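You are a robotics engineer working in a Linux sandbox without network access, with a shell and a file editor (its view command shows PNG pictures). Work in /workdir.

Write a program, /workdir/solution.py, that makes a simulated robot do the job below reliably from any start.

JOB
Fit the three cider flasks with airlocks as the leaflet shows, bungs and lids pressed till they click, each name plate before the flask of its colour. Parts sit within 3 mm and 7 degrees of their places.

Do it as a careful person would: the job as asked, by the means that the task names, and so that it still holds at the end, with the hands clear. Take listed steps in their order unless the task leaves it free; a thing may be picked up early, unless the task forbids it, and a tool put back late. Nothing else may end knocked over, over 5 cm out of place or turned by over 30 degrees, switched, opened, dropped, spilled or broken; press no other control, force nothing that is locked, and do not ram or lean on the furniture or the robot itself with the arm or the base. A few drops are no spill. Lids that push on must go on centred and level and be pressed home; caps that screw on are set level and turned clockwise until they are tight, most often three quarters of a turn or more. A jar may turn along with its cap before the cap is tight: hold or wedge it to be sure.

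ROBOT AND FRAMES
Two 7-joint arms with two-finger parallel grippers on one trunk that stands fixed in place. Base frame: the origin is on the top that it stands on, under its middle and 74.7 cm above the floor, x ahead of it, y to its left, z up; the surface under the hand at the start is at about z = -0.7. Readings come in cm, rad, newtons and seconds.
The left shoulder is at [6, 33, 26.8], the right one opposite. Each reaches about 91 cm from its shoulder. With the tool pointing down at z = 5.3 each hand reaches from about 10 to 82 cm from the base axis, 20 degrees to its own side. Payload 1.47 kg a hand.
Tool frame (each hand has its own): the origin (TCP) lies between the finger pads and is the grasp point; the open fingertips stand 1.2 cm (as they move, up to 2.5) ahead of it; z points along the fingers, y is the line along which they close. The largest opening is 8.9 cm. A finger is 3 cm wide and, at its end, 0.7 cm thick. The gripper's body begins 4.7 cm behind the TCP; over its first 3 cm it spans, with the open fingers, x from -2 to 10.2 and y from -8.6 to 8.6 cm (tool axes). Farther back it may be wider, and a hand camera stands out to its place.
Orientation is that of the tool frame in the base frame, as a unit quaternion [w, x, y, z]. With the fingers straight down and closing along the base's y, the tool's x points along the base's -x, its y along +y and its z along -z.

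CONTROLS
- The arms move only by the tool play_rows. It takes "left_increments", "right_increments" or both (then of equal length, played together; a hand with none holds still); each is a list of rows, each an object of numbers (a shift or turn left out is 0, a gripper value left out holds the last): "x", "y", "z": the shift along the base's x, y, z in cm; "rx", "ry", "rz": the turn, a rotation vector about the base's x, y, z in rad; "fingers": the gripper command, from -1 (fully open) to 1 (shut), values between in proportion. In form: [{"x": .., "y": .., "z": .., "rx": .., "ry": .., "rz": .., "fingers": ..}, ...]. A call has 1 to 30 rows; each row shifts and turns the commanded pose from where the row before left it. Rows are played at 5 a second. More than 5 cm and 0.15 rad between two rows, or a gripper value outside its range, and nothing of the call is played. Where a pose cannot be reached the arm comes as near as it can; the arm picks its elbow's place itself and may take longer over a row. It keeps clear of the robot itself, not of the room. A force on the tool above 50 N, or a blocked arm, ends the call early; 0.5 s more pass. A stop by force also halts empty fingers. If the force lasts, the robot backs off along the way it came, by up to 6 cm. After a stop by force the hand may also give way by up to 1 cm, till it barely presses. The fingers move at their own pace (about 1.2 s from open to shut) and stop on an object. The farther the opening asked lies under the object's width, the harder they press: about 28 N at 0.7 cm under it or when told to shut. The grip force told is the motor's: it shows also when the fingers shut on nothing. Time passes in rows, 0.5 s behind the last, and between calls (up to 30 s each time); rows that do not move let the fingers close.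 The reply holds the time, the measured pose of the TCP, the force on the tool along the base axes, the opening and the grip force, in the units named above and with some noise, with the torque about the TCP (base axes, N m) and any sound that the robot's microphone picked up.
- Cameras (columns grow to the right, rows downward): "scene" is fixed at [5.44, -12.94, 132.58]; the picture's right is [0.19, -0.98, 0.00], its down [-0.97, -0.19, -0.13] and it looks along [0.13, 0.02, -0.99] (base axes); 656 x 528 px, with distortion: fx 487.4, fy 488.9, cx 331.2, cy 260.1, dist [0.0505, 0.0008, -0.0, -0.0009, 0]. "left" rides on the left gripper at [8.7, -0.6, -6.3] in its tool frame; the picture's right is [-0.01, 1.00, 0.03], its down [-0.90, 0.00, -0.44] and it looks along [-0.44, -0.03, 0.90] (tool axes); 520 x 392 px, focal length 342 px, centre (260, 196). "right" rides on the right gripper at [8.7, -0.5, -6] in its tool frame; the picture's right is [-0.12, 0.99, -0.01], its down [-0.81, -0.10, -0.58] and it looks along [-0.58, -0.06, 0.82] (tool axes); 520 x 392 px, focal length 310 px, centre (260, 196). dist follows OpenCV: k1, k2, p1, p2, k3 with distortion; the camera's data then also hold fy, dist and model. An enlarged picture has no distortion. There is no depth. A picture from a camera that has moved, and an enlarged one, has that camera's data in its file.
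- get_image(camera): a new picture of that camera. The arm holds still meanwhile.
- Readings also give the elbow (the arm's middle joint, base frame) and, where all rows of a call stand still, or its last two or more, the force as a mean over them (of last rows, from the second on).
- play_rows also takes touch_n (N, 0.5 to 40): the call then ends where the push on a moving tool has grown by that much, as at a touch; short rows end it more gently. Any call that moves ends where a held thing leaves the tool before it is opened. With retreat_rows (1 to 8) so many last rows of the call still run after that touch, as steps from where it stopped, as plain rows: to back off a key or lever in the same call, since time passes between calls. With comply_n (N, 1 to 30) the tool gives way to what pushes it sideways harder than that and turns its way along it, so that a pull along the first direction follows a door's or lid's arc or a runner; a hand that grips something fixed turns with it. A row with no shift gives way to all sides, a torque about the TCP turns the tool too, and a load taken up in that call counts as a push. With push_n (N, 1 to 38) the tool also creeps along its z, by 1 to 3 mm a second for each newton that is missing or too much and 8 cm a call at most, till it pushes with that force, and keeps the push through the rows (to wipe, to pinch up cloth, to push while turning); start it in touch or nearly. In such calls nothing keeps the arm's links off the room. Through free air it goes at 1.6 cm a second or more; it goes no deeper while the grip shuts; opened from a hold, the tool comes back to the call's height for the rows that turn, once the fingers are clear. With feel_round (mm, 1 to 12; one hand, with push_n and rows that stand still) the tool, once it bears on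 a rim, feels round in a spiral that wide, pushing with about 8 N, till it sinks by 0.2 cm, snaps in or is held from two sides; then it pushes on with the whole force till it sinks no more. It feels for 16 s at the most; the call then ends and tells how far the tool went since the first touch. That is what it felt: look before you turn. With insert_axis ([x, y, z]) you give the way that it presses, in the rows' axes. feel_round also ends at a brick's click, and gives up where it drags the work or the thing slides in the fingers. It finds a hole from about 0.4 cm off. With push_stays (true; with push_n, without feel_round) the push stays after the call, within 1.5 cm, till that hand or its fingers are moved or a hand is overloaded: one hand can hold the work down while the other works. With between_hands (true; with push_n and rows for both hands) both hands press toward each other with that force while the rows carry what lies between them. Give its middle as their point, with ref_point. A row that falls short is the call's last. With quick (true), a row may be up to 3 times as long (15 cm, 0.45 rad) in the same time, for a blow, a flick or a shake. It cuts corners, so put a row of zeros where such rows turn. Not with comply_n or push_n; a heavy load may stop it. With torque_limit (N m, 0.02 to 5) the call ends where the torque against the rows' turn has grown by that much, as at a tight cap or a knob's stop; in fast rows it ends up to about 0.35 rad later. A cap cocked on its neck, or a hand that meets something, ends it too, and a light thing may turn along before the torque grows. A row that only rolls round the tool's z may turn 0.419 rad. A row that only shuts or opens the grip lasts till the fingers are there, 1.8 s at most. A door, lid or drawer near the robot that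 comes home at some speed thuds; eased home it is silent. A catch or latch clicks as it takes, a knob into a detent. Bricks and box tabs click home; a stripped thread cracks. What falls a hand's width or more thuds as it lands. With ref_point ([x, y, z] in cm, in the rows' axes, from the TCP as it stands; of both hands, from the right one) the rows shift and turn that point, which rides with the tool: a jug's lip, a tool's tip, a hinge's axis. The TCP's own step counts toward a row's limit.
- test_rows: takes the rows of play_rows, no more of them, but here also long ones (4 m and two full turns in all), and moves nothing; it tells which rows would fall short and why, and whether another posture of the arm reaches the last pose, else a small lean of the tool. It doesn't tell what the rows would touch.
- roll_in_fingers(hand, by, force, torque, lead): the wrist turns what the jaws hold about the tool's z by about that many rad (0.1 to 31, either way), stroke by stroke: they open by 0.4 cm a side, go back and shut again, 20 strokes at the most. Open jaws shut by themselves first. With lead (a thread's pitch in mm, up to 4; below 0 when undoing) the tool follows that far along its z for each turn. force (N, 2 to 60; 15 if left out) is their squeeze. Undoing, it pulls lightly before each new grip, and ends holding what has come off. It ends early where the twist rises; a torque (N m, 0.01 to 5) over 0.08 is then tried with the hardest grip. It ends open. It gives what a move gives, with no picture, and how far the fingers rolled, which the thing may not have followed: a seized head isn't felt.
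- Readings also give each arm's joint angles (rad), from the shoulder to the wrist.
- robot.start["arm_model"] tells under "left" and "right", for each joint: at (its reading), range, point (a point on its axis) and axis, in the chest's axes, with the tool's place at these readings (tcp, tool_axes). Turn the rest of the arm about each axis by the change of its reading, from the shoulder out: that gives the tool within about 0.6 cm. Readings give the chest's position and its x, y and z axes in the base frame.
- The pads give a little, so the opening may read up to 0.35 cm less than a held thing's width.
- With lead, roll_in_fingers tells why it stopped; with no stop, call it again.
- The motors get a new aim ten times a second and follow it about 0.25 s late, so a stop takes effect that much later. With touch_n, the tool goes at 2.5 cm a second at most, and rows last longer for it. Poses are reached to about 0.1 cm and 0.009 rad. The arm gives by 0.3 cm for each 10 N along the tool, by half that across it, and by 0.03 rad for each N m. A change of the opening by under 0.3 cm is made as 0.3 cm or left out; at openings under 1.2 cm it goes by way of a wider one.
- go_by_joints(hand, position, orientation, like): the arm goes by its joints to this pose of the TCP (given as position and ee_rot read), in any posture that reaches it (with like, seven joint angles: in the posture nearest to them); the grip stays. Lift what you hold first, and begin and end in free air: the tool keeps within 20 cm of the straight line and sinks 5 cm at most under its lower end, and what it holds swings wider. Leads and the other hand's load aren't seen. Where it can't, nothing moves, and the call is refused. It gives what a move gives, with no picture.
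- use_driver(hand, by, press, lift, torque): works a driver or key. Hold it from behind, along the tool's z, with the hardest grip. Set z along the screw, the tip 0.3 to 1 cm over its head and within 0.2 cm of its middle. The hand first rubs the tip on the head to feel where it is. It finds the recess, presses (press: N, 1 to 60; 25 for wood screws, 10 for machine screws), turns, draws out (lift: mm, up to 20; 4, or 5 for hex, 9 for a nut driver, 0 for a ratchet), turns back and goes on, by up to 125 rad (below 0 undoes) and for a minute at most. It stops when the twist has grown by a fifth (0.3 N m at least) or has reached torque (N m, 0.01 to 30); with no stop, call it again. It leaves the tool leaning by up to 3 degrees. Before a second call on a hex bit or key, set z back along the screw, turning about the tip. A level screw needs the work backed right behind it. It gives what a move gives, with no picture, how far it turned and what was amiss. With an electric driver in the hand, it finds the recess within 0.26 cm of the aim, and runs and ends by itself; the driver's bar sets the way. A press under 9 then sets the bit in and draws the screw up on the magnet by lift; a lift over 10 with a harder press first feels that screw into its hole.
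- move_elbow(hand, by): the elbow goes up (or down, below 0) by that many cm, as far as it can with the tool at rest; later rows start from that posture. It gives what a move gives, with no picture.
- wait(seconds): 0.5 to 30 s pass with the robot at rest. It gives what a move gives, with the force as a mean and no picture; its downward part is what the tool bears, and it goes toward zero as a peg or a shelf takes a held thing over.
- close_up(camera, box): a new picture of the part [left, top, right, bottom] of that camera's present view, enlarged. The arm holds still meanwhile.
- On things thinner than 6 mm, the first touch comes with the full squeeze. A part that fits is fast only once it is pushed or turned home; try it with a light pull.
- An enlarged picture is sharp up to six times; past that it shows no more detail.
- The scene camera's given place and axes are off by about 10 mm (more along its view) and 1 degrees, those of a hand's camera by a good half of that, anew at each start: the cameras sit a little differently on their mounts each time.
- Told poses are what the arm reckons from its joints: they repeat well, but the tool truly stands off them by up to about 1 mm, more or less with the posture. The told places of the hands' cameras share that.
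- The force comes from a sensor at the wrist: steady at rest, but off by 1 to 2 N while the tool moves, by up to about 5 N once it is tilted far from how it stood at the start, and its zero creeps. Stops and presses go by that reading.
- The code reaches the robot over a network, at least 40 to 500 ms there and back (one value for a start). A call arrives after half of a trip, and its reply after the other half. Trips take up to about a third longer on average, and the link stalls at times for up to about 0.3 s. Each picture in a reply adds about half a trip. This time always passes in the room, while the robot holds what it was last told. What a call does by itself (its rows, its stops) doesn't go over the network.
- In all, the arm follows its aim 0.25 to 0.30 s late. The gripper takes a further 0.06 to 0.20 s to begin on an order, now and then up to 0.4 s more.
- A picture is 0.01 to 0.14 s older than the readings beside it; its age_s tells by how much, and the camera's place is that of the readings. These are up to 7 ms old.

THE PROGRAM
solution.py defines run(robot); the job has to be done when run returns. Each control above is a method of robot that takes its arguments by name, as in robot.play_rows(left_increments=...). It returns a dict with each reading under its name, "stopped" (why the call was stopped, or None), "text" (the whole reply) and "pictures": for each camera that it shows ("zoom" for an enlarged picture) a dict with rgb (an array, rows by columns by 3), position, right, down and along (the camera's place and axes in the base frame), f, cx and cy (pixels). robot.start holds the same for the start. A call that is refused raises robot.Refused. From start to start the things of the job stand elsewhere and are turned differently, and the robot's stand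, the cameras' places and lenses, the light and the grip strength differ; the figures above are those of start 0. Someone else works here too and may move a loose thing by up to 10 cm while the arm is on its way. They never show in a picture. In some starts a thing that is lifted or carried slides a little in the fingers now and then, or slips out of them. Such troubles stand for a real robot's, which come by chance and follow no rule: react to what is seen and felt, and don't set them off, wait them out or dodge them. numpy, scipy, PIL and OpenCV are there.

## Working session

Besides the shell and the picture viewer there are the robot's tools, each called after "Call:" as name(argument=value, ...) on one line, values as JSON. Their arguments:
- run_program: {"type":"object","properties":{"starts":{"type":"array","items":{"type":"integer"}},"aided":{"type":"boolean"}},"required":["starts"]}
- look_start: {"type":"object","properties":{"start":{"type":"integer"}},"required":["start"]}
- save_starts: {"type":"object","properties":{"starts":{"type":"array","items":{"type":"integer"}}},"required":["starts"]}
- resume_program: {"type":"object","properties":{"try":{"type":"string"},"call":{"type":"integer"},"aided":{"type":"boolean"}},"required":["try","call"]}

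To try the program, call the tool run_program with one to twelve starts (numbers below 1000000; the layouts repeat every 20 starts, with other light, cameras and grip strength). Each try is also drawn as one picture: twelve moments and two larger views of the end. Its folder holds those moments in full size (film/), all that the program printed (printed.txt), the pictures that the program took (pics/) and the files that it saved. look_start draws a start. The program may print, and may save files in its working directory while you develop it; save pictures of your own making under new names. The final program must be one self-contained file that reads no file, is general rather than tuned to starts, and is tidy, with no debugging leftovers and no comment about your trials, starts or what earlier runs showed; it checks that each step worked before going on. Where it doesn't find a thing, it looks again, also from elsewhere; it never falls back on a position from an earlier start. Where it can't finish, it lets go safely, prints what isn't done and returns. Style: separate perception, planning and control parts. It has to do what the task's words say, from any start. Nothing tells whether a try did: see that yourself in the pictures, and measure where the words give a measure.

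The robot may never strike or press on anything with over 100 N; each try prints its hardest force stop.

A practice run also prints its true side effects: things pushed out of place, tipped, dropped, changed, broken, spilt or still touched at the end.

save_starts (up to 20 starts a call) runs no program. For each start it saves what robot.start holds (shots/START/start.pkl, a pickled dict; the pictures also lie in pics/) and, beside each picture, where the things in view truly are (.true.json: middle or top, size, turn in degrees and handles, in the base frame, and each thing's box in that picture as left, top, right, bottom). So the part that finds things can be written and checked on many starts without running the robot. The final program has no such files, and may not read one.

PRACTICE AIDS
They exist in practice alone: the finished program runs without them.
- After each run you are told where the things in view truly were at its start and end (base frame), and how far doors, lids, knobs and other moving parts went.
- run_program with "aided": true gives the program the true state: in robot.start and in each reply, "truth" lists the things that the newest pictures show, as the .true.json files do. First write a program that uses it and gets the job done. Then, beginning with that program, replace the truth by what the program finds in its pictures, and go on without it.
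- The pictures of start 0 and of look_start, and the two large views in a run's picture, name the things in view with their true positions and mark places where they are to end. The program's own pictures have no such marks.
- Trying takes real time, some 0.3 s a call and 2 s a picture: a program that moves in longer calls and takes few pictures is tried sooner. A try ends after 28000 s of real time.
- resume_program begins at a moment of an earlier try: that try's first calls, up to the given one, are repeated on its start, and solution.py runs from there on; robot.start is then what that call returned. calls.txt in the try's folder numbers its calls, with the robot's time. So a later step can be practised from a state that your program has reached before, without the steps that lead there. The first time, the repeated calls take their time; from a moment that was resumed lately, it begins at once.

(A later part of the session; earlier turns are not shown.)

```bash
cd /workdir && cat src/00_head.py src/10_models.py src/15_robot.py
```

```text
"""Fits three cider flasks with their name plates and airlocks.

The file has five parts: geometry, models of the things and of the robot, perception,
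planning and control. Lengths are in cm, angles in rad, forces in N, and poses are
4 x 4 matrices in the base frame unless said otherwise.
"""
import itertools
from contextlib import suppress
from dataclasses import dataclass, field, replace
from functools import cache, cached_property

import cv2
import numpy as np
from scipy.spatial.transform import Rotation

# ======================================================================================
# Geometry
# ======================================================================================

X, Y, Z = np.eye(3)
inverse = np.linalg.inv


def length(vectors):
    return np.sqrt(np.einsum("...i,...i", vectors, vectors))


def unit(vectors):
    return vectors / np.maximum(length(vectors), 1e-9)[..., None]


def wrapped(angles):
    return (angles + np.pi) % (2 * np.pi) - np.pi


def full_circle(count):
    return np.arange(count) * 2 * np.pi / count


def level_direction(angles):
    return np.stack([np.cos(angles), np.sin(angles), np.zeros_like(angles)], axis=-1)


def shifted(offset):
    """The translation by an offset, or by each of many."""
    offset = np.asarray(offset, float)
    pose = np.tile(np.eye(4), offset.shape[:-1] + (1, 1))
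    pose[..., :3, 3] = offset
    return pose


def turned(axis, angle=1.0):
    """The rotation about an axis by an angle, or by each of many."""
    vector = np.asarray(axis, float) * np.asarray(angle, float)[..., None]
    pose = np.tile(np.eye(4), vector.shape[:-1] + (1, 1))
    if vector.size:
        matrices = Rotation.from_rotvec(vector.reshape(-1, 3)).as_matrix()
        pose[..., :3, :3] = matrices.reshape(vector.shape + (3,))
    return pose


def from_axes(axes, position):
    """The pose whose x, y and z axes are given."""
    return shifted(position) @ turned(Rotation.from_matrix(np.transpose(axes)).as_rotvec())


def carried(pose, points):
    """Points given in the frame of a pose, or of each of many, seen from outside it."""
    points = np.asarray(points, float)
    offset = pose[..., :3, 3] if points.ndim == 1 else pose[..., None, :3, 3]
    return points @ np.swapaxes(pose[..., :3, :3], -1, -2) + offset


def difference(start, goal):
    """The shift and the rotation vector that lead from one pose to another."""
    turn = Rotation.from_matrix(goal[:3, :3] @ start[:3, :3].T).as_rotvec()
    return goal[:3, 3] - start[:3, 3], turn


def nudged(pose, shift, turn):
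    """A pose shifted, and turned about its own origin."""
    origin = pose[:3, 3]
    return shifted(origin + shift) @ turned(turn) @ shifted(-origin) @ pose


def straight_line(start, goal, stride, swing=0.1):
    """Evenly spaced poses from just after start up to goal."""
    shift, turn = difference(start, goal)
    count = int(np.ceil(max(length(shift) / stride, length(turn) / swing, 1e-6)))
    shares = np.arange(1, count + 1)[:, None] / count
    return list(nudged(start, shares * shift, shares * turn))


# ======================================================================================
# Models: the things of the job, at their nominal size
# ======================================================================================


def line(start, end, spacing=1.0):
    """Samples of a straight edge, each a point and a tangent."""
    start, end = np.asarray(start, float), np.asarray(end, float)
    count = int(np.clip(round(length(end - start) / spacing), 1, 24))
    points = start + (np.arange(count)[:, None] + 0.5) / count * (end - start)
    return np.hstack([points, np.tile(unit(end - start), (count, 1))])


def circle(diameter, z, x=0.0, y=0.0, spacing=0.4):
    angles = full_circle(int(np.clip(round(np.pi * diameter / spacing), 8, 36)))
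    points = level_direction(angles) * diameter / 2 + (x, y, z)
    return np.hstack([points, level_direction(angles + np.pi / 2)])


def rectangle(xs, ys, z, spacing=1.0):
    corners = [(xs[i], ys[j], z) for i, j in ((0, 0), (1, 0), (1, 1), (0, 1), (0, 0))]
    return np.vstack([line(a, b, spacing) for a, b in zip(corners, corners[1:])])


def carried_edges(pose, edges):
    return np.hstack([carried(pose, edges[:, :3]), edges[:, 3:] @ pose[:3, :3].T])


def covered_aside(body, eye, edges, gaps):
    """For each gap and edge, whether the eye sees the body at that distance on both sides of the edge."""
    rays = edges[:, :3] - eye
    aside = np.multiply.outer(np.outer(gaps, (-1, 1)), unit(np.cross(edges[:, 3:], rays)))
    probes = eye + 5 * (rays + aside).reshape(-1, 3)
    return body.hides(eye, probes, 0.0).reshape(len(gaps), 2, -1).all(axis=1)


@dataclass(eq=False)
class Solid:
    """A box, or a drum along its own z; its outline is sampled if it has a spacing."""

    frame: np.ndarray
    half: np.ndarray
    is_round: bool
    spacing: float

    @cached_property
    def inward(self):
        return inverse(self.frame)

    @cached_property
    def corners(self):
        if self.is_round:
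            ring = level_direction(full_circle(16))
            signs = np.vstack([ring - Z, ring + Z])
        else:
            signs = np.array(list(itertools.product((-1, 1), repeat=3)))
        return carried(self.frame, signs * self.half)

    @cached_property
    def creases(self):
        x, y, z = self.half
        if self.is_round:
            return [circle(2 * x, level, spacing=self.spacing) for level in (-z, z)]
        faces = [rectangle((-x, x), (-y, y), level, self.spacing) for level in (-z, z)]
        return faces + [line((a, b, -z), (a, b, z), self.spacing) for a in (-x, x) for b in (-y, y)]

    def outline(self, eye):
        """The creases, and for a drum the two flanks, that bound the solid as an eye sees it."""
        edges = list(self.creases)
        if self.is_round:
            x, y, _ = carried(self.inward, eye)
            radius, _, z = self.half
            aside = np.arccos(radius / max(np.hypot(x, y), radius))
            for foot in radius * level_direction(np.arctan2(y, x) + np.array([-aside, aside])):
                edges.append(line(foot - z * Z, foot + z * Z, self.spacing))
        edges = carried_edges(self.frame, np.vstack(edges))
        return edges[~covered_aside(self, eye, edges, [0.005])[0]]

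    def distance(self, points):
        local = carried(self.inward, points)
        beyond = np.abs(local) - self.half
        if self.is_round:
            beyond = beyond[:, 1:]
            beyond[:, 0] = length(local[:, :2]) - self.half[0]
        return length(np.maximum(beyond, 0)) + np.minimum(beyond.max(axis=1), 0)

    def hides(self, eye, points, grown):
        """Whether the solid, grown by a margin, lies between an eye and each point."""
        eye = carried(self.inward, eye)
        rays = carried(self.inward, points) - eye + 1e-9
        half = self.half + grown
        first, second = (-half - eye) / rays, (half - eye) / rays
        enter, leave = np.minimum(first, second), np.maximum(first, second)
        if self.is_round:
            square = length(rays[:, :2]) ** 2
            nearest = -(rays[:, :2] @ eye[:2]) / square
            chord = nearest ** 2 - (eye[:2] @ eye[:2] - half[0] ** 2) / square
            chord = np.sign(chord) * np.sqrt(np.abs(chord))
            enter[:, 0], leave[:, 0] = nearest - chord, nearest + chord
        return np.maximum(enter.max(axis=1), 0) < np.minimum(leave.min(axis=1), 1)


def box(xs, ys, zs, spacing=0.0, frame=np.eye(4)):
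    limits = np.array([xs, ys, zs], float)
    return Solid(frame @ shifted(limits.mean(axis=1)), np.ptp(limits, axis=1) / 2, False, spacing)


def drum(diameter, zs, x=0.0, y=0.0, spacing=0.0):
    half = np.array([diameter, diameter, zs[1] - zs[0]]) / 2
    return Solid(shifted((x, y, np.mean(zs))), half, True, spacing)


def around(middle, size):
    return middle - size / 2, middle + size / 2


@dataclass(eq=False)
class Shape:
    """A union of solids with marks, which are further edges on its surface."""

    name: str
    solids: list
    marks: list = field(default_factory=list)

    @cached_property
    def corners(self):
        return np.vstack([solid.corners for solid in self.solids])

    @cached_property
    def middle(self):
        return (self.corners.min(axis=0) + self.corners.max(axis=0)) / 2

    @cached_property
    def radius(self):
        return length(self.corners - self.middle).max()

    def hides(self, eye, points, grown):
        return np.any([solid.hides(eye, points, grown) for solid in self.solids], axis=0)

    def edges(self, eye, gap):
        """The outlines and marks that an eye sees, but for those that run less than a gap inside the silhouette."""
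        edges = np.vstack([solid.outline(eye) for solid in self.solids if solid.spacing] + self.marks)
        edges = edges[~self.hides(eye, edges[:, :3], -0.01)]
        inside, well_inside = covered_aside(self, eye, edges, [0.005, gap])
        return edges[~inside | well_inside]


@dataclass(eq=False)
class Thing:
    """A shape at a pose and a size."""

    shape: Shape
    pose: np.ndarray
    scale: float = 1.0

    @property
    def middle(self):
        return self.to_world(self.shape.middle)

    @property
    def radius(self):
        return self.shape.radius * self.scale

    @property
    def corners(self):
        return self.to_world(self.shape.corners)

    def to_world(self, points):
        return carried(self.pose, np.multiply(points, self.scale))

    def to_local(self, points):
        return (points - self.pose[:3, 3]) @ self.pose[:3, :3] / self.scale

    def distance(self, points):
        local = self.to_local(points)
        return self.scale * np.min([solid.distance(local) for solid in self.shape.solids], axis=0)

    def hides(self, eye, points, grown=0.0):
        return self.shape.hides(self.to_local(eye), self.to_local(points), grown)

    def edges(self, eye, gap=0.3):
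        edges = self.shape.edges(self.to_local(eye), gap)
        return self.to_world(edges[:, :3]), edges[:, 3:] @ self.pose[:3, :3].T


# The rack's origin is on the table under its middle; y points to its back.
FLASK_XS = (-12.5, 0.0, 12.5)
FLASK_Y = 2.85
FLASK_WIDTH = 10.2
SLOT_Y = -6.98
BOARD_TOP = 1.6
YOKE_TOP = 15.1
NECK_TOP = 17.7
LABEL_HEIGHT = 5.0

RACK = Shape(
    "rack",
    [box(around(0, 40.0), around(0, 17.5), (0, BOARD_TOP), 1.2),
     box(around(0, 40.0), around(FLASK_Y, 6.0), (14.25, YOKE_TOP), 1.0)]
    + [drum(1.3, (BOARD_TOP, 15.6), x, FLASK_Y) for x in (-19.0, 19.0)]
    + [drum(width, zs, x, FLASK_Y) for x in FLASK_XS for width, zs in (
        (FLASK_WIDTH, (BOARD_TOP, 10.0)), (9.2, (10.0, 11.5)), (7.2, (11.5, 13.0)), (4.3, (13.0, NECK_TOP)))]
    + [box(around(x, 2.3), around(y, 2.3), (0, 0.3)) for x in (-21.15, 21.15) for y in (-2.75, 4.15)],
    [rectangle(around(x, 4.9), around(SLOT_Y, 0.9), BOARD_TOP, 0.4) for x in FLASK_XS]
    + [circle(4.3, NECK_TOP, x, FLASK_Y, 1.0) for x in FLASK_XS])

BLOCK_SLOTS = (-7.8, 0.0, 7.8)
BLOCK_FLOOR = 0.6
BLOCK = Shape("slotted block", [box(around(0, 21.88), around(0, 5.2), (0, 1.62), 1.0)])
REST = Shape("airlock rest", [box(around(0, 18.87), around(0, 5.63), (0, 2.8), 1.0)],
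             [circle(1.2, 2.8, x) for x in (-6.6, 0.0, 6.6)])
LEAFLET = Shape("leaflet", [box(around(0, 43.0), (0, 0.2), (0, 31.1), 2.0, turned(X, -0.507)),
                            box(around(0, 40.0), (8.0, 19.7), (0, 13.0)),
                            box(around(0, 40.0), (14.0, 17.0), (0, 24.0))])

# The rack is screwed to a bench that stands against a wall; both have their origin under the rack's middle.
BENCH = Shape("bench", [box(around(0, 140.0), (-38.2, 49.8), (-0.1, 0), 3.0)])
WALL = Shape("wall", [box(around(0, 600), (48.8, 150), (-100, 200))])


@dataclass
class Grip:
    """A place where the fingers can hold a part."""

    width: float
    low: float  # how near to the part's foot the fingers reach
    cost: float = 0.0
    spin: float = 0.0  # from the part's y to the line along which they close
    aside: float = 0.0  # how far they stop short of its middle


@dataclass(eq=False, kw_only=True)
class Kind(Shape):
    """A kind of part. Its origin is in the middle of its foot."""

    tint: tuple  # redness, yellowness and brightness against the table, as logarithms of ratios
    tint_spread: tuple
    seat: tuple  # y and z of its place in the rack
    depth: float  # how far it goes into, or over, what takes it
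    grips: list
    squeeze: float  # how far the fingers are told to close beyond its width
    press: float  # the force with which it is pressed home
    tilts: tuple  # at which it can lie once it has fallen over, in degrees; it is laid down at the first
    is_round: bool = True
    clicks: bool = False
    let_go: float = 0.0  # how far above its place the fingers have to leave it

    @cached_property
    def height(self):
        return self.corners[:, 2].max()


PLATES = [Kind(f"{colour} name plate", [box(around(0, 4.81), around(0, 0.83), (0, 4.6), 0.3)],
               tint=tint, tint_spread=(0.17, 0.2, 0.6), seat=(SLOT_Y, 0.5), depth=1.1,
               grips=[Grip(0.8, 2.4), Grip(0.8, 2.4, 0.15, aside=1.4), Grip(4.81, 2.9, 0.2, spin=np.pi / 2)],
               squeeze=1.2, press=8, tilts=(90,), is_round=False)
          for colour, tint in (("red", (0.9, 0.17, -0.3)), ("yellow", (0.18, 0.95, 0.0)),
                               ("green", (-0.38, 0.48, -0.3)))]
NAME_HEIGHT = 2.85  # a plate bears its name on both faces
BUNG = Kind("bung",
            [drum(4.1, (1.46, 3.03), spacing=0.35), drum(2.93, (0.55, 1.46), spacing=0.35),
             drum(2.7, (0, 0.55), spacing=0.35)],
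            [circle(1.42, 3.03), circle(1.42, 0.0), circle(4.1, 3.03, spacing=0.7)],
            tint=(0.73, 0.5, -0.2), tint_spread=(0.17, 0.2, 0.6),
            seat=(FLASK_Y, 16.2), depth=1.5, grips=[Grip(4.05, 1.85)],
            squeeze=1.5, press=40, tilts=(90, 65, 180), clicks=True)
CUP = Kind("cup",
           [drum(4.22, (2.78, 7.35), spacing=0.35), drum(0.92, (0, 2.78), spacing=0.35), drum(0.95, (7.35, 7.83))],
           [circle(3.71, 7.35), circle(0.67, 7.83)],
           tint=(0.01, 0.06, -0.3), tint_spread=(0.07, 0.09, 1.1),
           seat=(FLASK_Y, 16.6), depth=2.6, grips=[Grip(4.15, 4.3), Grip(4.15, 5.8, 0.6)],
           squeeze=0.8, press=25, tilts=(90, 164))
BELL = Kind("bell", [drum(2.47, (0, 3.58), spacing=0.25)], [circle(2.15, 0.0), circle(2.47, 3.58, spacing=0.6)],
            tint=(-0.38, -0.43, -0.3), tint_spread=(0.17, 0.2, 0.6),
            seat=(FLASK_Y, 21.1), depth=3.3, grips=[Grip(2.47, 2.5), Grip(2.47, 3.15, 0.25)],
            squeeze=0.7, press=0, tilts=(90, 180), let_go=0.7)
LID = Kind("lid", [drum(4.82, (0, 1.25), spacing=0.4), drum(4.0, (1.25, 2.36), spacing=0.4)],
           [circle(4.4, 0.0), circle(4.0, 2.36, spacing=0.7)],
           tint=(0.07, 0.08, -1.1), tint_spread=(0.09, 0.11, 0.4),
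           seat=(FLASK_Y, 23.16), depth=0.8, grips=[Grip(4.3, 1.4), Grip(4.9, 0.3, 0.5)],
           squeeze=1.5, press=40, tilts=(110, 90, 180), clicks=True)
AIRLOCK = [BUNG, CUP, BELL, LID]
KINDS = PLATES + AIRLOCK
FURNITURE = [LEAFLET, BLOCK, REST]


# ======================================================================================
# Models: the robot
# ======================================================================================

FULL_OPENING = 8.88
PAD_WIDTH = 3.1


def beads(start, end, radius, count):
    """A row of spheres, each a centre and a radius."""
    return np.column_stack([np.linspace(start, end, count), np.full(count, radius)])


# The links of the right arm, pointing straight up, from its shoulder; each with the joint before it.
# The left arm is its mirror image.
LINKS = (
    (0, beads((0, 0, -8), (0, 0, -4), 5.2, 2)),
    (0, beads((0, 0, 0), (0, 0, 0), 6.2, 1)),
    (0, beads((0, 3.5, -3.5), (0, 3.5, -3.5), 5.0, 1)),
    (1, beads((0, 6.5, 0), (0, 7.5, 9), 5.0, 3)),
    (1, beads((0, 4.5, 12), (0, 0, 18), 5.0, 3)),
    (2, beads((0.5, 0, 23), (5.25, 1, 29.3), 4.9, 3)),
    (3, beads((5.25, -3, 29.3), (5.25, -7, 29.3), 4.9, 2)),
    (3, beads((1, -7, 32), (-2.5, -2, 41), 4.9, 3)),
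    (4, beads((-2.5, 0, 45), (-2.5, 0, 49), 4.5, 2)),
    (4, beads((-2.5, -4, 54), (-2.5, -6, 63.5), 4.0, 3)),
    (5, beads((-2.5, -2, 63.5), (-2.5, 1, 63.5), 4.4, 2)),
    (5, beads((-10.1, 0, 62), (-10.1, 0, 71), 4.4, 4)),
)
MAST = np.vstack([beads((-2, 0, 14), (-14, 0, 72), 3.0, 16), beads((-14, 0, 80), (-14, 0, 80), 8.5, 1)])
MAST_FOOT = Shape("foot of the mast", [drum(11.2, (-1, 4.0)), drum(9.0, (4.0, 9.0)),
                                       box((-16.0, 7.5), around(0, 5.6), (8.2, 11.4))])
ARM_FOOT = Shape("foot of an arm", [box((-9.6, 8.3), around(0, 13.4), (-1, 0)), drum(12.6, (0, 1.6)),
                                    drum(9.8, (1.6, 17.0)), box((-11.0, 0), around(0, 5.0), (0, 8.0))])
# The robot lets no hand come nearer to the foot of an arm than this.
ARM_GUARD = Shape("guard", [drum(13.5, (-1, 10.5), x=1.9), drum(14.8, (-1, 19.0))])


def finger_swing(opening):
    """The angle of the parallel links that carry a finger."""
    return np.arcsin((opening / 2 - 0.9) / 5.5)


def fingertip(opening):
    """How far the fingertips stand ahead of the TCP."""
    return 5.5 * np.cos(finger_swing(opening)) - 3.0


def finger_shape(opening):
    """The two fingers in the tool frame."""
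    half, tip = opening / 2, fingertip(opening)
    solids = []
    for side in (-1, 1):
        solids.append(box(around(0, PAD_WIDTH), (side * half, side * (half + 0.7)), (tip - 4.6, tip)))
        solids.append(box(around(0, 1.8), (side * (half + 0.1), side * (half + 1.35)), (tip - 5.4, tip - 0.9)))
    return Shape("fingers", solids)


def hand_spheres(opening, mount):
    """Spheres that cover the gripper and its camera, in the tool frame."""
    half, tip, swing = opening / 2, fingertip(opening), finger_swing(opening) + 0.5
    knuckle = np.array([0, 3.5 + 4.7 * np.sin(swing), 4.7 * np.cos(swing) - 9.1])
    side = np.vstack(
        [beads((x, half + 0.35, tip - 0.35), (x, half + 0.35, tip - 4.2), 0.37, 5) for x in (-1.2, 1.2)]
        + [beads((0, half + 0.35, tip - 0.35), (0, half + 0.35, tip - 0.35), 0.37, 1),
           beads((0, half + 0.7, tip - 1.5), (0, half + 0.7, tip - 3.5), 0.7, 3),
           beads((0, half + 1.1, tip - 4.6), (0, half + 2.6, tip - 6.1), 0.9, 2),
           beads(knuckle, (0, 3.5, -9.1), 0.8, 4),
           beads((0, 2.6, -7.2), (0, 2.6, -9.5), 2.6, 2)])
    lens = carried(mount, (0, 0, -2.3))
    return np.vstack([side, side * (1, -1, 1, 1),
                      beads((0, 0, -7.0), (0, 0, -7.0), 2.5, 1),
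                      beads((0, 0, -11.5), (0, 0, -17), 4.2, 3),
                      beads((-3.7, 0, -9.5), (-3.7, 0, -10.3), 2.1, 2),
                      beads(lens, lens, 2.5, 1),
                      beads((4.5, 0, -11.7), (7.5, 0, -9.8), 0.9, 3)])


def carried_spheres(pose, spheres):
    centres = carried(pose, spheres[:, :3])
    return np.concatenate([centres, np.broadcast_to(spheres[:, 3:], centres.shape[:-1] + (1,))], axis=-1)


def camera_pose(picture):
    return from_axes([picture["right"], picture["down"], picture["along"]], picture["position"])


class Arm:
    """The kinematics of an arm, its camera's mount and its latest readings."""

    def __init__(self, side, start):
        self.side = side
        self.read(start)
        model, chest = start["arm_model"][side], np.array(start["chest position"])
        self.lowest, self.highest = np.transpose(model["range"])
        undone, axes, pivots = np.eye(4), [], []
        for point, axis, angle in zip(model["point"], model["axis"], model["at"]):
            pivots.append(carried(undone, chest + point))
            axes.append(unit(undone[:3, :3] @ axis))
            undone = shifted(pivots[-1]) @ turned(axes[-1], -angle) @ shifted(-pivots[-1]) @ undone
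        self.axes, self.pivots, self.shoulder = np.array(axes), np.array(pivots), pivots[0]
        self.senses = np.sign(self.axes.sum(axis=1))
        self.upright_tool = undone @ from_axes(model["tool_axes"], chest + model["tcp"])
        self.twists = np.zeros((7, 4, 4))
        self.twists[:, :3, :3] = np.cross(np.eye(3), self.axes[:, None])
        self.twists[:, :3, 3] = np.cross(self.pivots, self.axes)
        self.mount = inverse(self.tool) @ camera_pose(start["pictures"][side])
        self.mount_error = np.eye(4)
        self.parking = self.posture
        self.shunned = []  # postures that the arm has failed to take
        self.way_back = []  # the tool poses by which it has come down from cruise level
        self.load = None  # the part in its fingers, in the tool frame

    def read(self, reply):
        w, x, y, z = reply[f"{self.side}_ee_rot"]
        turn = Rotation.from_quat([x, y, z, w]).as_rotvec()
        self.tool = shifted(reply[f"{self.side}_position"]) @ turned(turn)
        self.posture = np.array(reply[f"{self.side}_joint angles"])
        self.opening = float(np.clip(reply[f"{self.side}_gripper_width"], 0, FULL_OPENING))
        self.is_gripping = reply[f"{self.side}_gripper_force"] > 4 and self.opening > 0.3

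    @property
    def heading(self):
        """How far inward the hand stands from straight ahead of the shoulder, in degrees."""
        x, y, _ = self.tool[:3, 3] - self.shoulder
        return np.degrees(np.arctan2(y, x)) * self.senses[0]

    def frames(self, postures):
        """How each link is displaced from where it is when the arm points straight up."""
        angles = np.asarray(postures)[..., None, None]
        frames = np.eye(4) + np.sin(angles) * self.twists + (1 - np.cos(angles)) * (self.twists @ self.twists)
        for joint in range(1, 7):
            frames[..., joint, :, :] = frames[..., joint - 1, :, :] @ frames[..., joint, :, :]
        return frames

    def tool_at(self, postures):
        return self.frames(postures)[..., 6, :, :] @ self.upright_tool

    def link_spheres(self, postures):
        frames = self.frames(postures) @ shifted(self.shoulder)
        mirror = (1, self.senses[0], 1, 1)
        return np.concatenate([carried_spheres(frames[..., joint, :, :], row * mirror) for joint, row in LINKS], -2)

    def spheres(self, posture):
        hand = carried_spheres(self.tool_at(posture), hand_spheres(self.opening, self.mount))
        return np.vstack([self.link_spheres(posture), hand])

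    def slack(self, postures):
        """How far the joint nearest to the end of its range is from it."""
        return np.minimum(postures - self.lowest, self.highest - postures).min(axis=-1)

    def follow(self, posture, poses):
        """The postures of least joint motion along tool poses, or None if one is out of reach."""
        postures = []
        for pose in poses:
            for _ in range(8):
                frames = self.frames(posture)
                tool = frames[6] @ self.upright_tool
                shift, turn = difference(tool, pose)
                error = np.concatenate([shift / 30, turn])
                if length(error) < 2e-3:
                    break
                axes = np.einsum("jab,jb->ja", frames[:, :3, :3], self.axes)
                pivots = np.einsum("jab,jb->ja", frames[:, :3, :3], self.pivots) + frames[:, :3, 3]
                rates = np.hstack([np.cross(axes, tool[:3, 3] - pivots) / 30, axes])
                step = rates @ np.linalg.solve(rates.T @ rates + 1e-3 * np.eye(6), error)
                posture = posture + step / max(1.0, np.abs(step).max() / 0.15)
            else:
                return None
            postures.append(posture)
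        return np.array(postures)

    def solve(self, poses, swivels=24):
        """Postures that reach tool poses, each with the index of its pose.

        The last joint is sampled; the other six then follow in closed form.
        """
        upper, fore = self.pivots[3] - self.shoulder, self.pivots[4] - self.pivots[3]
        hands = np.asarray(poses) @ inverse(self.upright_tool)
        x, y, _ = (carried(inverse(hands), self.shoulder) - self.pivots[6]).T
        index, swivel, wrist_side, shoulder_side = (
            grid.ravel() for grid in np.meshgrid(np.arange(len(hands)), full_circle(swivels), (-1, 1), (-1, 1)))
        q7 = swivel - np.arctan2(y, x)[index]
        wrists = hands[index] @ shifted(self.pivots[6]) @ turned(Z, -q7) @ shifted(-self.pivots[6])
        span = carried(wrists, self.pivots[4]) - self.shoulder
        bend = (length(span) ** 2 - upper @ upper - fore @ fore) / (2 * length(upper) * length(fore))
        q4 = np.arctan2(upper[0], upper[2]) - np.arctan2(fore[0], fore[2]) + np.arccos(np.clip(bend, -1, 1))
        in_forearm = carried(turned(Y, -q4), upper) + fore
        x, y, z = np.einsum("nba,nb->an", wrists[:, :3, :3], span)
        lean = in_forearm[:, 2] / np.hypot(x, z)
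        q6 = wrist_side * np.arccos(np.clip(lean, -1, 1)) - np.arctan2(x, z)
        q5 = np.arctan2(0, in_forearm[:, 0]) - np.arctan2(y, x * np.cos(q6) + z * np.sin(q6))
        rest = wrists @ turned(Y, -q6) @ turned(Z, -q5) @ turned(Y, -q4)
        q1 = np.arctan2(shoulder_side * rest[:, 1, 2], shoulder_side * rest[:, 0, 2])
        q2 = shoulder_side * np.arccos(np.clip(rest[:, 2, 2], -1, 1))
        q3 = np.arctan2(shoulder_side * rest[:, 2, 1], -shoulder_side * rest[:, 2, 0])
        postures = wrapped(np.column_stack([q1, q2, q3, q4, q5, q6, q7]) * self.senses)
        valid = (np.abs(bend) < 1) & (np.abs(lean) < 1) & (self.slack(postures) > 0)
        return postures[valid], index[valid]
```

```bash
cd /workdir && cat src/20_perception.py src/25_finding.py
```

```text
# ======================================================================================
# Perception: pictures, and fitting the edges of a model to them
# ======================================================================================

EDGE_CONTRAST = 0.08  # the relative change of colour at which an edge counts half
EDGE_NOISE = 1.5  # px
MODEL_ERROR = 0.06


def ramp(values, zero, one):
    return np.clip((values - zero) / (one - zero), 0, 1)


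def sampled(image, pixels):
    """An image's values at a two-dimensional array of pixel positions."""
    return cv2.remap(image, pixels.astype(np.float32), None, cv2.INTER_LINEAR, borderMode=cv2.BORDER_REPLICATE)


def tints_of(rgb):
    """Redness, yellowness and brightness on a logarithmic scale, along the last axis."""
    red, green, blue = np.moveaxis(np.log(rgb + np.float32(8)), -1, 0)
    return np.stack([red - green, green - blue, (red + green + blue) / 3], axis=-1)


class View:
    """A picture from a hand's camera, with the robot as it stood at that moment."""

    def __init__(self, picture, arm, robot_spheres):
        self.rgb = np.asarray(picture["rgb"], np.float32)
        self.size = self.rgb.shape[1::-1]
        self.focal, self.centre = picture["f"], np.array([picture["cx"], picture["cy"]]) - 0.5
        self.arm, self.told_pose = arm, camera_pose(picture)
        self.tool = self.told_pose @ inverse(arm.mount)
        self.fingers = Thing(finger_shape(arm.opening), self.tool)
        self.robot_distance = np.full(self.rgb.shape[:2], np.inf, np.float32)
        self.chances = None
        distances = length(robot_spheres[:, :3] - self.eye) - robot_spheres[:, 3]
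        for index in np.argsort(-distances):
            *centre, radius = robot_spheres[index]
            self.paint(self.robot_distance, centre + (radius + 1.4) * BALL, distances[index])

    @property
    def pose(self):
        return self.told_pose @ self.arm.mount_error

    @property
    def eye(self):
        return self.pose[:3, 3]

    @property
    def rays(self):
        pixels = np.stack(np.meshgrid(*map(np.arange, self.size)), axis=-1)
        return (pixels - self.centre) / self.focal @ self.pose[:3, :2].T + self.pose[:3, 2]

    def zoom(self, thing):
        """How many pixels a centimetre of a thing spans."""
        return self.focal / length(thing.middle - self.eye)

    def project(self, points):
        pose = self.pose
        local = (points - pose[:3, 3]) @ pose[:3, :3]
        return self.centre + self.focal * local[..., :2] / np.maximum(local[..., 2:], 0.5)

    def paint(self, image, corners, value):
        if ((corners - self.eye) @ self.pose[:3, 2]).max() > 2:
            cv2.fillConvexPoly(image, cv2.convexHull(np.int32(self.project(corners) * 8)), value, shift=3)

    def silhouette(self, things, grown=0):
        mask = np.zeros(self.rgb.shape[:2], np.uint8)
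        for thing in things:
            for solid in thing.shape.solids:
                self.paint(mask, thing.to_world(solid.corners), 1)
        return cv2.dilate(mask, np.ones((2 * grown + 1,) * 2, np.uint8)) > 0

    def uncovered(self, things):
        """The pixels that show neither the robot nor any of the things."""
        return np.isinf(self.robot_distance) & ~self.silhouette([self.fingers], 6) & ~self.silhouette(things, 2)

    def shows(self, points, screens=()):
        """Whether each point is in the picture, and behind neither an arm nor one of the screens."""
        eye, pixels = self.eye, self.project(points)
        shown = np.all((pixels > 3) & (pixels < np.subtract(self.size, 4)), axis=1)
        columns, rows = pixels[shown].round().astype(int).T
        shown[shown] = self.robot_distance[rows, columns] > length(points[shown] - eye)
        rays = unit(points - eye)
        for screen in screens:
            near = shown & (length(np.cross(rays, screen.middle - eye)) < screen.radius + 0.2)
            if near.any():
                shown[near] = ~screen.hides(eye, points[near], 0.1)
        return shown

    @property
    def tints(self):
        return tints_of(cv2.GaussianBlur(self.rgb, (0, 0), 0.8))

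    def seen_from_above(self, image, frame, cells, pitch):
        """An image of this view laid out on a grid in the xy plane of a frame; rows run along y."""
        lens = np.array([[self.focal, 0, self.centre[0]], [0, self.focal, self.centre[1]], [0, 0, 1]])
        to_pixels = lens @ (inverse(self.pose) @ frame)[:3, [0, 1, 3]] * (pitch, pitch, 1)
        return cv2.warpPerspective(np.float32(image), to_pixels, cells, flags=cv2.INTER_LINEAR | cv2.WARP_INVERSE_MAP)


BALL = unit(np.array([step for step in itertools.product((-1, 0, 1), repeat=3) if any(step)], float))


def freedom(shifts=(), turns=(), growth=0.0):
    """The ways in which a thing may be off: rows of shift, turn and growth, each as large as is usual."""
    rows = [[*shift, 0, 0, 0, 0] for shift in shifts] + [[0, 0, 0, *turn, 0] for turn in turns]
    rows = np.array(rows + [[0, 0, 0, 0, 0, 0, growth]])
    return rows[rows.any(axis=1)]


def sliding(shift, turn=0.0, rise=0.0, growth=0.0):
    """The freedom of a thing that stands on something level."""
    return freedom([shift * X, shift * Y, rise * Z], [turn * Z], growth)


def varied(thing, change):
    middle = thing.middle
    pose = shifted(middle + change[:3]) @ turned(change[3:6]) @ shifted(-middle) @ thing.pose
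    return replace(thing, pose=pose, scale=thing.scale * np.exp(change[6]))


class Trace:
    """The edges of a thing that a view shows, and the picture's edges across each of them."""

    def __init__(self, thing, view, screens, reach):
        points, tangents = thing.edges(view.eye, 4 / view.zoom(thing))
        screens = [screen for screen in (*screens, view.fingers) if screen.shape is not thing.shape
                   or length(screen.middle - thing.middle) > 0.5 * thing.radius]
        shown = view.shows(points, screens)
        self.share_shown = shown.sum() / max(len(shown), 1)
        points, tangents = points[shown], tangents[shown]
        pixels = view.project(points)
        along = unit(view.project(points + 0.01 * tangents) - pixels)
        across = along[:, ::-1] * (1, -1)
        rates = np.einsum("nij,nj->ni", view.project(points[:, None] + 0.01 * np.eye(3)) - pixels[:, None], across) / 0.01
        growth = np.einsum("ni,ni->n", points - thing.pose[:3, 3], rates)
        self.thing_rates = np.column_stack([rates, np.cross(points - thing.middle, rates), growth])
        axes = view.pose[:3, :3]
        self.camera_rates = -np.hstack([rates @ axes, np.cross(points - view.eye, rates) @ axes])
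        self.strengths = self.offsets = np.zeros((0, 2 * reach + 1), np.float32)
        if len(points):
            self.find_edges(view.rgb, pixels, along, across, reach)

    def find_edges(self, rgb, pixels, along, across, reach):
        steps = np.arange(-reach - 2, reach + 3)
        lines = pixels[:, None] + steps[:, None] * across[:, None]
        before, on, after = (sampled(rgb, lines + side * along[:, None]) for side in (-1, 0, 1))
        colours = (before + on + after) / 3
        slopes = length(colours[:, 2:] - colours[:, :-2])
        left, middle, right = slopes[:, :-2], slopes[:, 1:-1], slopes[:, 2:]
        peaks = (middle > left) & (middle >= right)
        contrast = np.maximum(middle - length(after - before)[:, 2:-2], 0) / (length(colours[:, 2:-2]) + 40)
        self.strengths = peaks * contrast / (contrast + EDGE_CONTRAST)
        self.offsets = steps[2:-2] + peaks * (right - left) / np.maximum(2 * (2 * middle - left - right), 1e-6)

    def matches(self, width, change=np.zeros(7)):
        """For each sample, the offset and the merit of the best edge within about width px of where a change puts it."""
        expected = (self.thing_rates @ change)[:, None]
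        merits = self.strengths * np.exp(-0.5 * ((self.offsets - expected) / width) ** 2)
        best = np.arange(len(merits)), merits.argmax(axis=1)
        return self.offsets[best], merits[best]


def best_change(thing, views, screens, free, finest):
    """The change of a thing that puts most of its edges on edges of the pictures."""
    zoom = max(view.zoom(thing) for view in views)
    sway = zoom * (length(free[:, :3]) + 0.6 * thing.radius * length(free[:, 3:])).max()
    reach = int(np.clip(3 * sway, 5, 90))
    traces = [Trace(thing, view, screens, reach) for view in views]
    strengths = np.vstack([trace.strengths for trace in traces])
    if len(strengths) < 8:
        return np.zeros(7)
    rates = np.float32(np.vstack([trace.thing_rates for trace in traces]) @ free.T)
    stride = 1 + len(rates) // 300
    strengths, rates = np.pad(strengths[::stride], ((0, 0), (1, 1))), rates[::stride]
    chance, count = np.random.default_rng(0), 20 * len(free) ** 2
    guesses, spread = np.zeros((1, len(free))), 1.3
    for _ in range(5):
        fresh = np.resize(guesses, (count, len(free))) + spread * chance.normal(size=(count, len(free)))
        guesses, spread = np.vstack([guesses, fresh]), spread * 0.5
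        width = max(finest, 0.4 * sway * spread)
        evidence = cv2.dilate(strengths, np.ones((1, 2 * int(0.7 * width) + 1), np.uint8))
        evidence = cv2.GaussianBlur(evidence, (2 * int(2 * width) + 1, 1), 0.7 * width)
        evidence[:, [0, -1]] = 0
        columns = np.clip(np.float32(guesses) @ rates.T + reach + 1.5, 0, 2 * reach + 2).astype(np.int32)
        scores = evidence[np.arange(len(rates)), columns].mean(axis=1) * (1 - 0.01 * length(guesses) ** 2)
        guesses = guesses[np.argsort(-scores)[:count // 16]]
    return guesses[0] @ free


def settle(thing, views, screens, free, widths=(2.5, 1.5, 1.2)):
    """Draws a thing that is nearly right onto the edges of the pictures, by least squares."""
    for width in widths:
        traces = [Trace(thing, view, screens, int(3 * width)) for view in views]
        offsets, merits = np.hstack([trace.matches(width) for trace in traces])
        rates = np.vstack([trace.thing_rates for trace in traces]) @ free.T
        weighted = rates.T * merits / EDGE_NOISE ** 2
        thing = varied(thing, np.linalg.solve(weighted @ rates + np.eye(len(free)), weighted @ offsets) @ free)
    return thing


def model_blur(thing, views):
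    """How many pixels the edges may be off because the model is not exact."""
    return max([1.0] + [view.zoom(thing) * MODEL_ERROR for view in views])


def fit(thing, views, screens, free, blur=1.0):
    """Searches for a thing within its freedom; with more blur, the views may disagree more."""
    blur *= model_blur(thing, views)
    rough = varied(thing, best_change(thing, views, screens, free, blur))
    return settle(rough, views, screens, free, np.multiply((2.5, 1.5, 1.2), blur))


def support(thing, views, screens, blur=1.0):
    """How well the pictures show the thing's edges where it is thought to be, from 0 to 1."""
    width = 1.2 * blur * model_blur(thing, views)
    merits = np.concatenate([Trace(thing, view, screens, int(3 * width)).matches(width)[1] for view in views])
    return merits.sum() / (len(merits) + 10)


def best_fit(guesses, views, screens, free, blur=1.0):
    """The guess that can be fitted to the views best, and its support."""
    def rated(things):
        return max(((thing, support(thing, views, screens, blur)) for thing in things), key=lambda pair: pair[1])

    best, _ = rated([fit(guess, views, screens, free, blur) for guess in guesses])
    return rated([best, fit(best, views, screens, 0.5 * free, blur)])


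def share_shown(thing, views, screens):
    """How many whole sights of a thing the views add up to."""
    return sum(Trace(thing, view, screens, 1).share_shown for view in views)


def calibrate(landmark, views, screens):
    """Corrects the cameras' mounts so that all views agree on a standing landmark, and returns it."""
    arms = list({view.arm: None for view in views})
    usual, free = np.array([0.5, 0.5, 0.5, 0.01, 0.01, 0.01]), sliding(1.2, 0.05, 0.4, 0.04)
    for leeway, width in ((1.2, 3), (0.8, 3), (0.5, 2), (0, 4), (0, 2), (0, 1.5), (0, 1.2)):
        errors = [np.concatenate(difference(np.eye(4), arm.mount_error)) / usual for arm in arms]
        pull = -np.concatenate([*errors, np.zeros(len(free))])
        normal = np.eye(len(pull))
        for view in views:
            loose = sliding(leeway, 0.02 * leeway, leeway)
            change = best_change(landmark, [view], screens, loose, 2.0) if leeway else np.zeros(7)
            trace = Trace(landmark, view, screens, int(3 * width + 40 * leeway))
            offsets, merits = trace.matches(width, change)
            rates = np.hstack([trace.camera_rates * usual, trace.thing_rates @ free.T])
            columns = np.r_[6 * arms.index(view.arm) + np.arange(6), -len(free):0]
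            weighted = rates.T * merits / EDGE_NOISE ** 2
            normal[np.ix_(columns, columns)] += weighted @ rates
            pull[columns] += weighted @ offsets
        steps = np.linalg.solve(normal, pull)
        for arm, step in zip(arms, steps[:-len(free)].reshape(-1, 6) * usual):
            arm.mount_error = arm.mount_error @ shifted(step[:3]) @ turned(step[3:])
        landmark = varied(landmark, steps[-len(free):] @ free)
    return landmark


# ======================================================================================
# Perception: finding the things on the table
# ======================================================================================

MAP_CORNER = np.array([-40.0, -120.0, 0.0])
MAP_SIZE = np.array([170, 240])


@dataclass
class World:
    """What is known of the bench and the things on it."""

    rack: Thing = None
    fixtures: list = field(default_factory=list)
    loose: list = field(default_factory=list)
    fitted: dict = field(default_factory=dict)  # by kind and flask
    losses: list = field(default_factory=list)  # places where something has gone missing

    @property
    def table(self):
        return self.rack.pose[2, 3] if self.rack else -0.5

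    def over_bench(self, points):
        """Whether each point is over the bench and clear of its borders."""
        return np.all(np.abs(carried(inverse(self.rack.pose), points) - BENCH.middle)[..., :2] < BENCH.solids[0].half[:2] - 3, axis=-1)

    def bench_grid(self, pitch):
        """Points on the bench, clear of its borders."""
        (left, front, _), (right, back, _) = BENCH.corners.min(axis=0) + 4, BENCH.corners.max(axis=0) - 4
        x, y = np.meshgrid(np.arange(left, right + 1, pitch), np.arange(front, back + 1, pitch))
        return carried(self.rack.pose, np.stack([x, y, 0 * x], axis=-1))

    def things(self, but=()):
        known = [self.rack, *self.fixtures, *self.loose, *self.fitted.values()]
        return [thing for thing in known if thing and thing not in but]

    def screens(self):
        """The things that can hide something on the bench."""
        return [thing for thing in self.things() if thing.shape is not WALL]

    def parts(self, *kinds):
        return [thing for thing in self.loose if thing.shape in kinds]

    def missing(self, shape):
        """How many things of a shape have yet to be found."""
        return (len(FLASK_XS) if shape in AIRLOCK else 1) - sum(thing.shape is shape for thing in self.things())

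    def admit(self, things):
        """Takes in things, in their order, as long as any of their shape are missing."""
        for thing in things:
            if self.missing(thing.shape) and thing not in self.loose:
                self.loose.append(thing)

    def lose(self, thing):
        self.loose = [other for other in self.loose if other is not thing]
        self.losses.append(np.append(thing.middle[:2], self.table + 2))

    def seat(self, kind, flask):
        """A part of a kind as it is to end up at a flask."""
        return replace(self.rack, shape=kind,
                       pose=self.rack.pose @ shifted(self.rack.scale * np.array([FLASK_XS[flask], *kind.seat])))


def mean_of_views(layers, weights):
    """A weighted mean that fades where no view has any weight."""
    return sum(layer * weight for layer, weight in zip(layers, weights)) / (sum(weights) + np.float32(1))


def peaks_of(scores, count, apart):
    """Rows and columns of the highest cells that have no higher one near them."""
    tops = np.argwhere((scores >= cv2.dilate(scores, np.ones((apart, apart), np.uint8))) & (scores > 0))
    return tops[np.argsort(-scores[tuple(tops.T)])[:count]]


def edge_map(views, masks, height):
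    """The edges that the views agree on at a height, as the cosine and sine of twice their direction."""
    frame, fine, layers, weights = shifted(MAP_CORNER + (-0.25, -0.25, height)), tuple(2 * MAP_SIZE), [], []
    for view, mask in zip(views, masks):
        plan = view.seen_from_above(cv2.GaussianBlur(view.rgb, (0, 0), 1.0), frame, fine, 0.5)
        dx, dy = (cv2.Sobel(plan, -1, *order) / (4 * length(plan) + 160)[..., None] for order in ((1, 0), (0, 1)))
        doubled = np.stack([(dy * dy - dx * dx).sum(axis=2), -2 * (dx * dy).sum(axis=2)], axis=-1)
        doubled /= (length(doubled) + (2 * EDGE_CONTRAST) ** 2)[..., None]
        weight = cv2.erode(view.seen_from_above(mask, frame, fine, 0.5), np.ones((5, 5), np.uint8))
        layers.append(cv2.resize(doubled, tuple(MAP_SIZE), interpolation=cv2.INTER_AREA))
        weights.append(cv2.resize(weight, tuple(MAP_SIZE), interpolation=cv2.INTER_AREA)[..., None])
    edges = mean_of_views(layers, weights)
    return cv2.GaussianBlur(edges, (0, 0), 0.9) - cv2.GaussianBlur(edges, (0, 0), 3.0)


def outline_matches(model, views, masks, headings=full_circle(72), count=80):
    """Copies of a thing that stands at the origin, put where its level edges agree best with the views."""
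    points, tangents = model.edges(model.middle + (0, -20, 300))
    level = np.abs(tangents[:, 2]) < 0.1
    edges = np.hstack([points, tangents])[level]
    tiers = np.round(edges[:, 2] / 1.2)
    maps = {tier: edge_map(views, masks, edges[tiers == tier, 2].mean()) for tier in np.unique(tiers)}
    half, spins, scores = int(length(points[:, :2]).max()) + 2, turned(Z, headings), []
    for spin in spins:
        x, y, _, dx, dy, _ = carried_edges(spin, edges).T
        cells = np.round([y, x]).astype(int) + half
        scores.append(np.zeros(MAP_SIZE[::-1], np.float32))
        for (tier, agreed), (channel, wanted) in itertools.product(maps.items(), enumerate([dx * dx - dy * dy, 2 * dx * dy])):
            kernel = np.zeros((2 * half + 1,) * 2, np.float32)
            np.add.at(kernel, tuple(cells), wanted * (tiers == tier))
            scores[-1] += cv2.filter2D(agreed[..., channel], -1, kernel, borderType=cv2.BORDER_CONSTANT)
    best_spins = np.argmax(scores, axis=0)
    return [replace(model, pose=shifted(MAP_CORNER + (column, row, 0)) @ spins[best_spins[row, column]] @ model.pose)
            for row, column in peaks_of(np.max(scores, axis=0), count, 7)]


def find_rack(views, arms, screens):
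    """The rack, with the cameras calibrated on it, or None. Its bench is the top that the arms stand on."""
    for arm in arms:
        arm.mount_error = np.eye(4)
    feet = np.array([arm.shoulder * (1, 1, 0) for arm in arms])
    masks = [view.uncovered(screens) for view in views]
    guesses = [guess for guess in outline_matches(resting(RACK, 1.0, np.eye(4), -0.5), views, masks)
               if Thing(BENCH, guess.pose).distance(feet).max() < 1.5]
    if not guesses:
        return None
    rack, _ = best_fit(guesses[:8], views, screens, sliding(1.2, 0.05, 0.3, 0.04), 2.5)
    rack = calibrate(rack, views, screens)
    return rack if support(rack, views, screens) > 0.5 and share_shown(rack, views, screens) > 0.8 else None


def match_plates(views, world):
    """For each flask, the name plate that has the colour of its band; None if the views leave doubt."""
    rack, normals, tints = world.rack, level_direction(full_circle(36)), []
    for x in FLASK_XS:
        band = rack.to_world((FLASK_WIDTH / 2 + 0.15) * normals + (x, FLASK_Y, LABEL_HEIGHT))
        colours = []
        for view in views:
            facing = np.sum(unit(view.eye - band) @ rack.pose[:3, :3] * normals, axis=1)
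            shown = view.shows(band, [*world.screens(), view.fingers]) & (facing > 0.25)
            colours += list(sampled(view.rgb, view.project(band)[None])[0, shown])
        if len(colours) < 5:
            return None
        tints.append(np.median(tints_of(np.array(colours)), axis=0)[:2])
    misfits = {plates: np.sum(np.subtract(tints, [plate.tint[:2] for plate in plates]) ** 2)
               for plates in itertools.permutations(PLATES)}
    best, second, *_ = sorted(misfits, key=misfits.get)
    return best if misfits[second] - misfits[best] > 0.2 else None


def least_seen(views, world, wanted, tried):
    """The middle of the largest part of the bench that the views show less often than wanted, or None."""
    grid = world.bench_grid(2.0) + Z
    cells = grid.reshape(-1, 3)
    sights = sum(view.shows(cells, [*world.screens(), view.fingers]) * ramp(length(cells - view.eye), 110, 75)
                 for view in views)
    need = ramp(sights + np.zeros(len(cells)), wanted, 0) ** 2
    need *= np.min([thing.distance(cells) - 1.5 for thing in world.things()]
                   + [length(cells - spot) - 8 for spot in tried], axis=0) > 0
    scores = need * cv2.GaussianBlur(need.reshape(grid.shape[:2]), (0, 0), 6).ravel()
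    return cells[scores.argmax()] if scores.max() > 0.04 / wanted else None


def resting(shape, scale, attitude, table):
    """A thing that lies on the table in an attitude, with its middle over the origin."""
    thing = Thing(shape, attitude, scale)
    return replace(thing, pose=shifted((*-thing.middle[:2], table - thing.corners[:, 2].min())) @ attitude)
```

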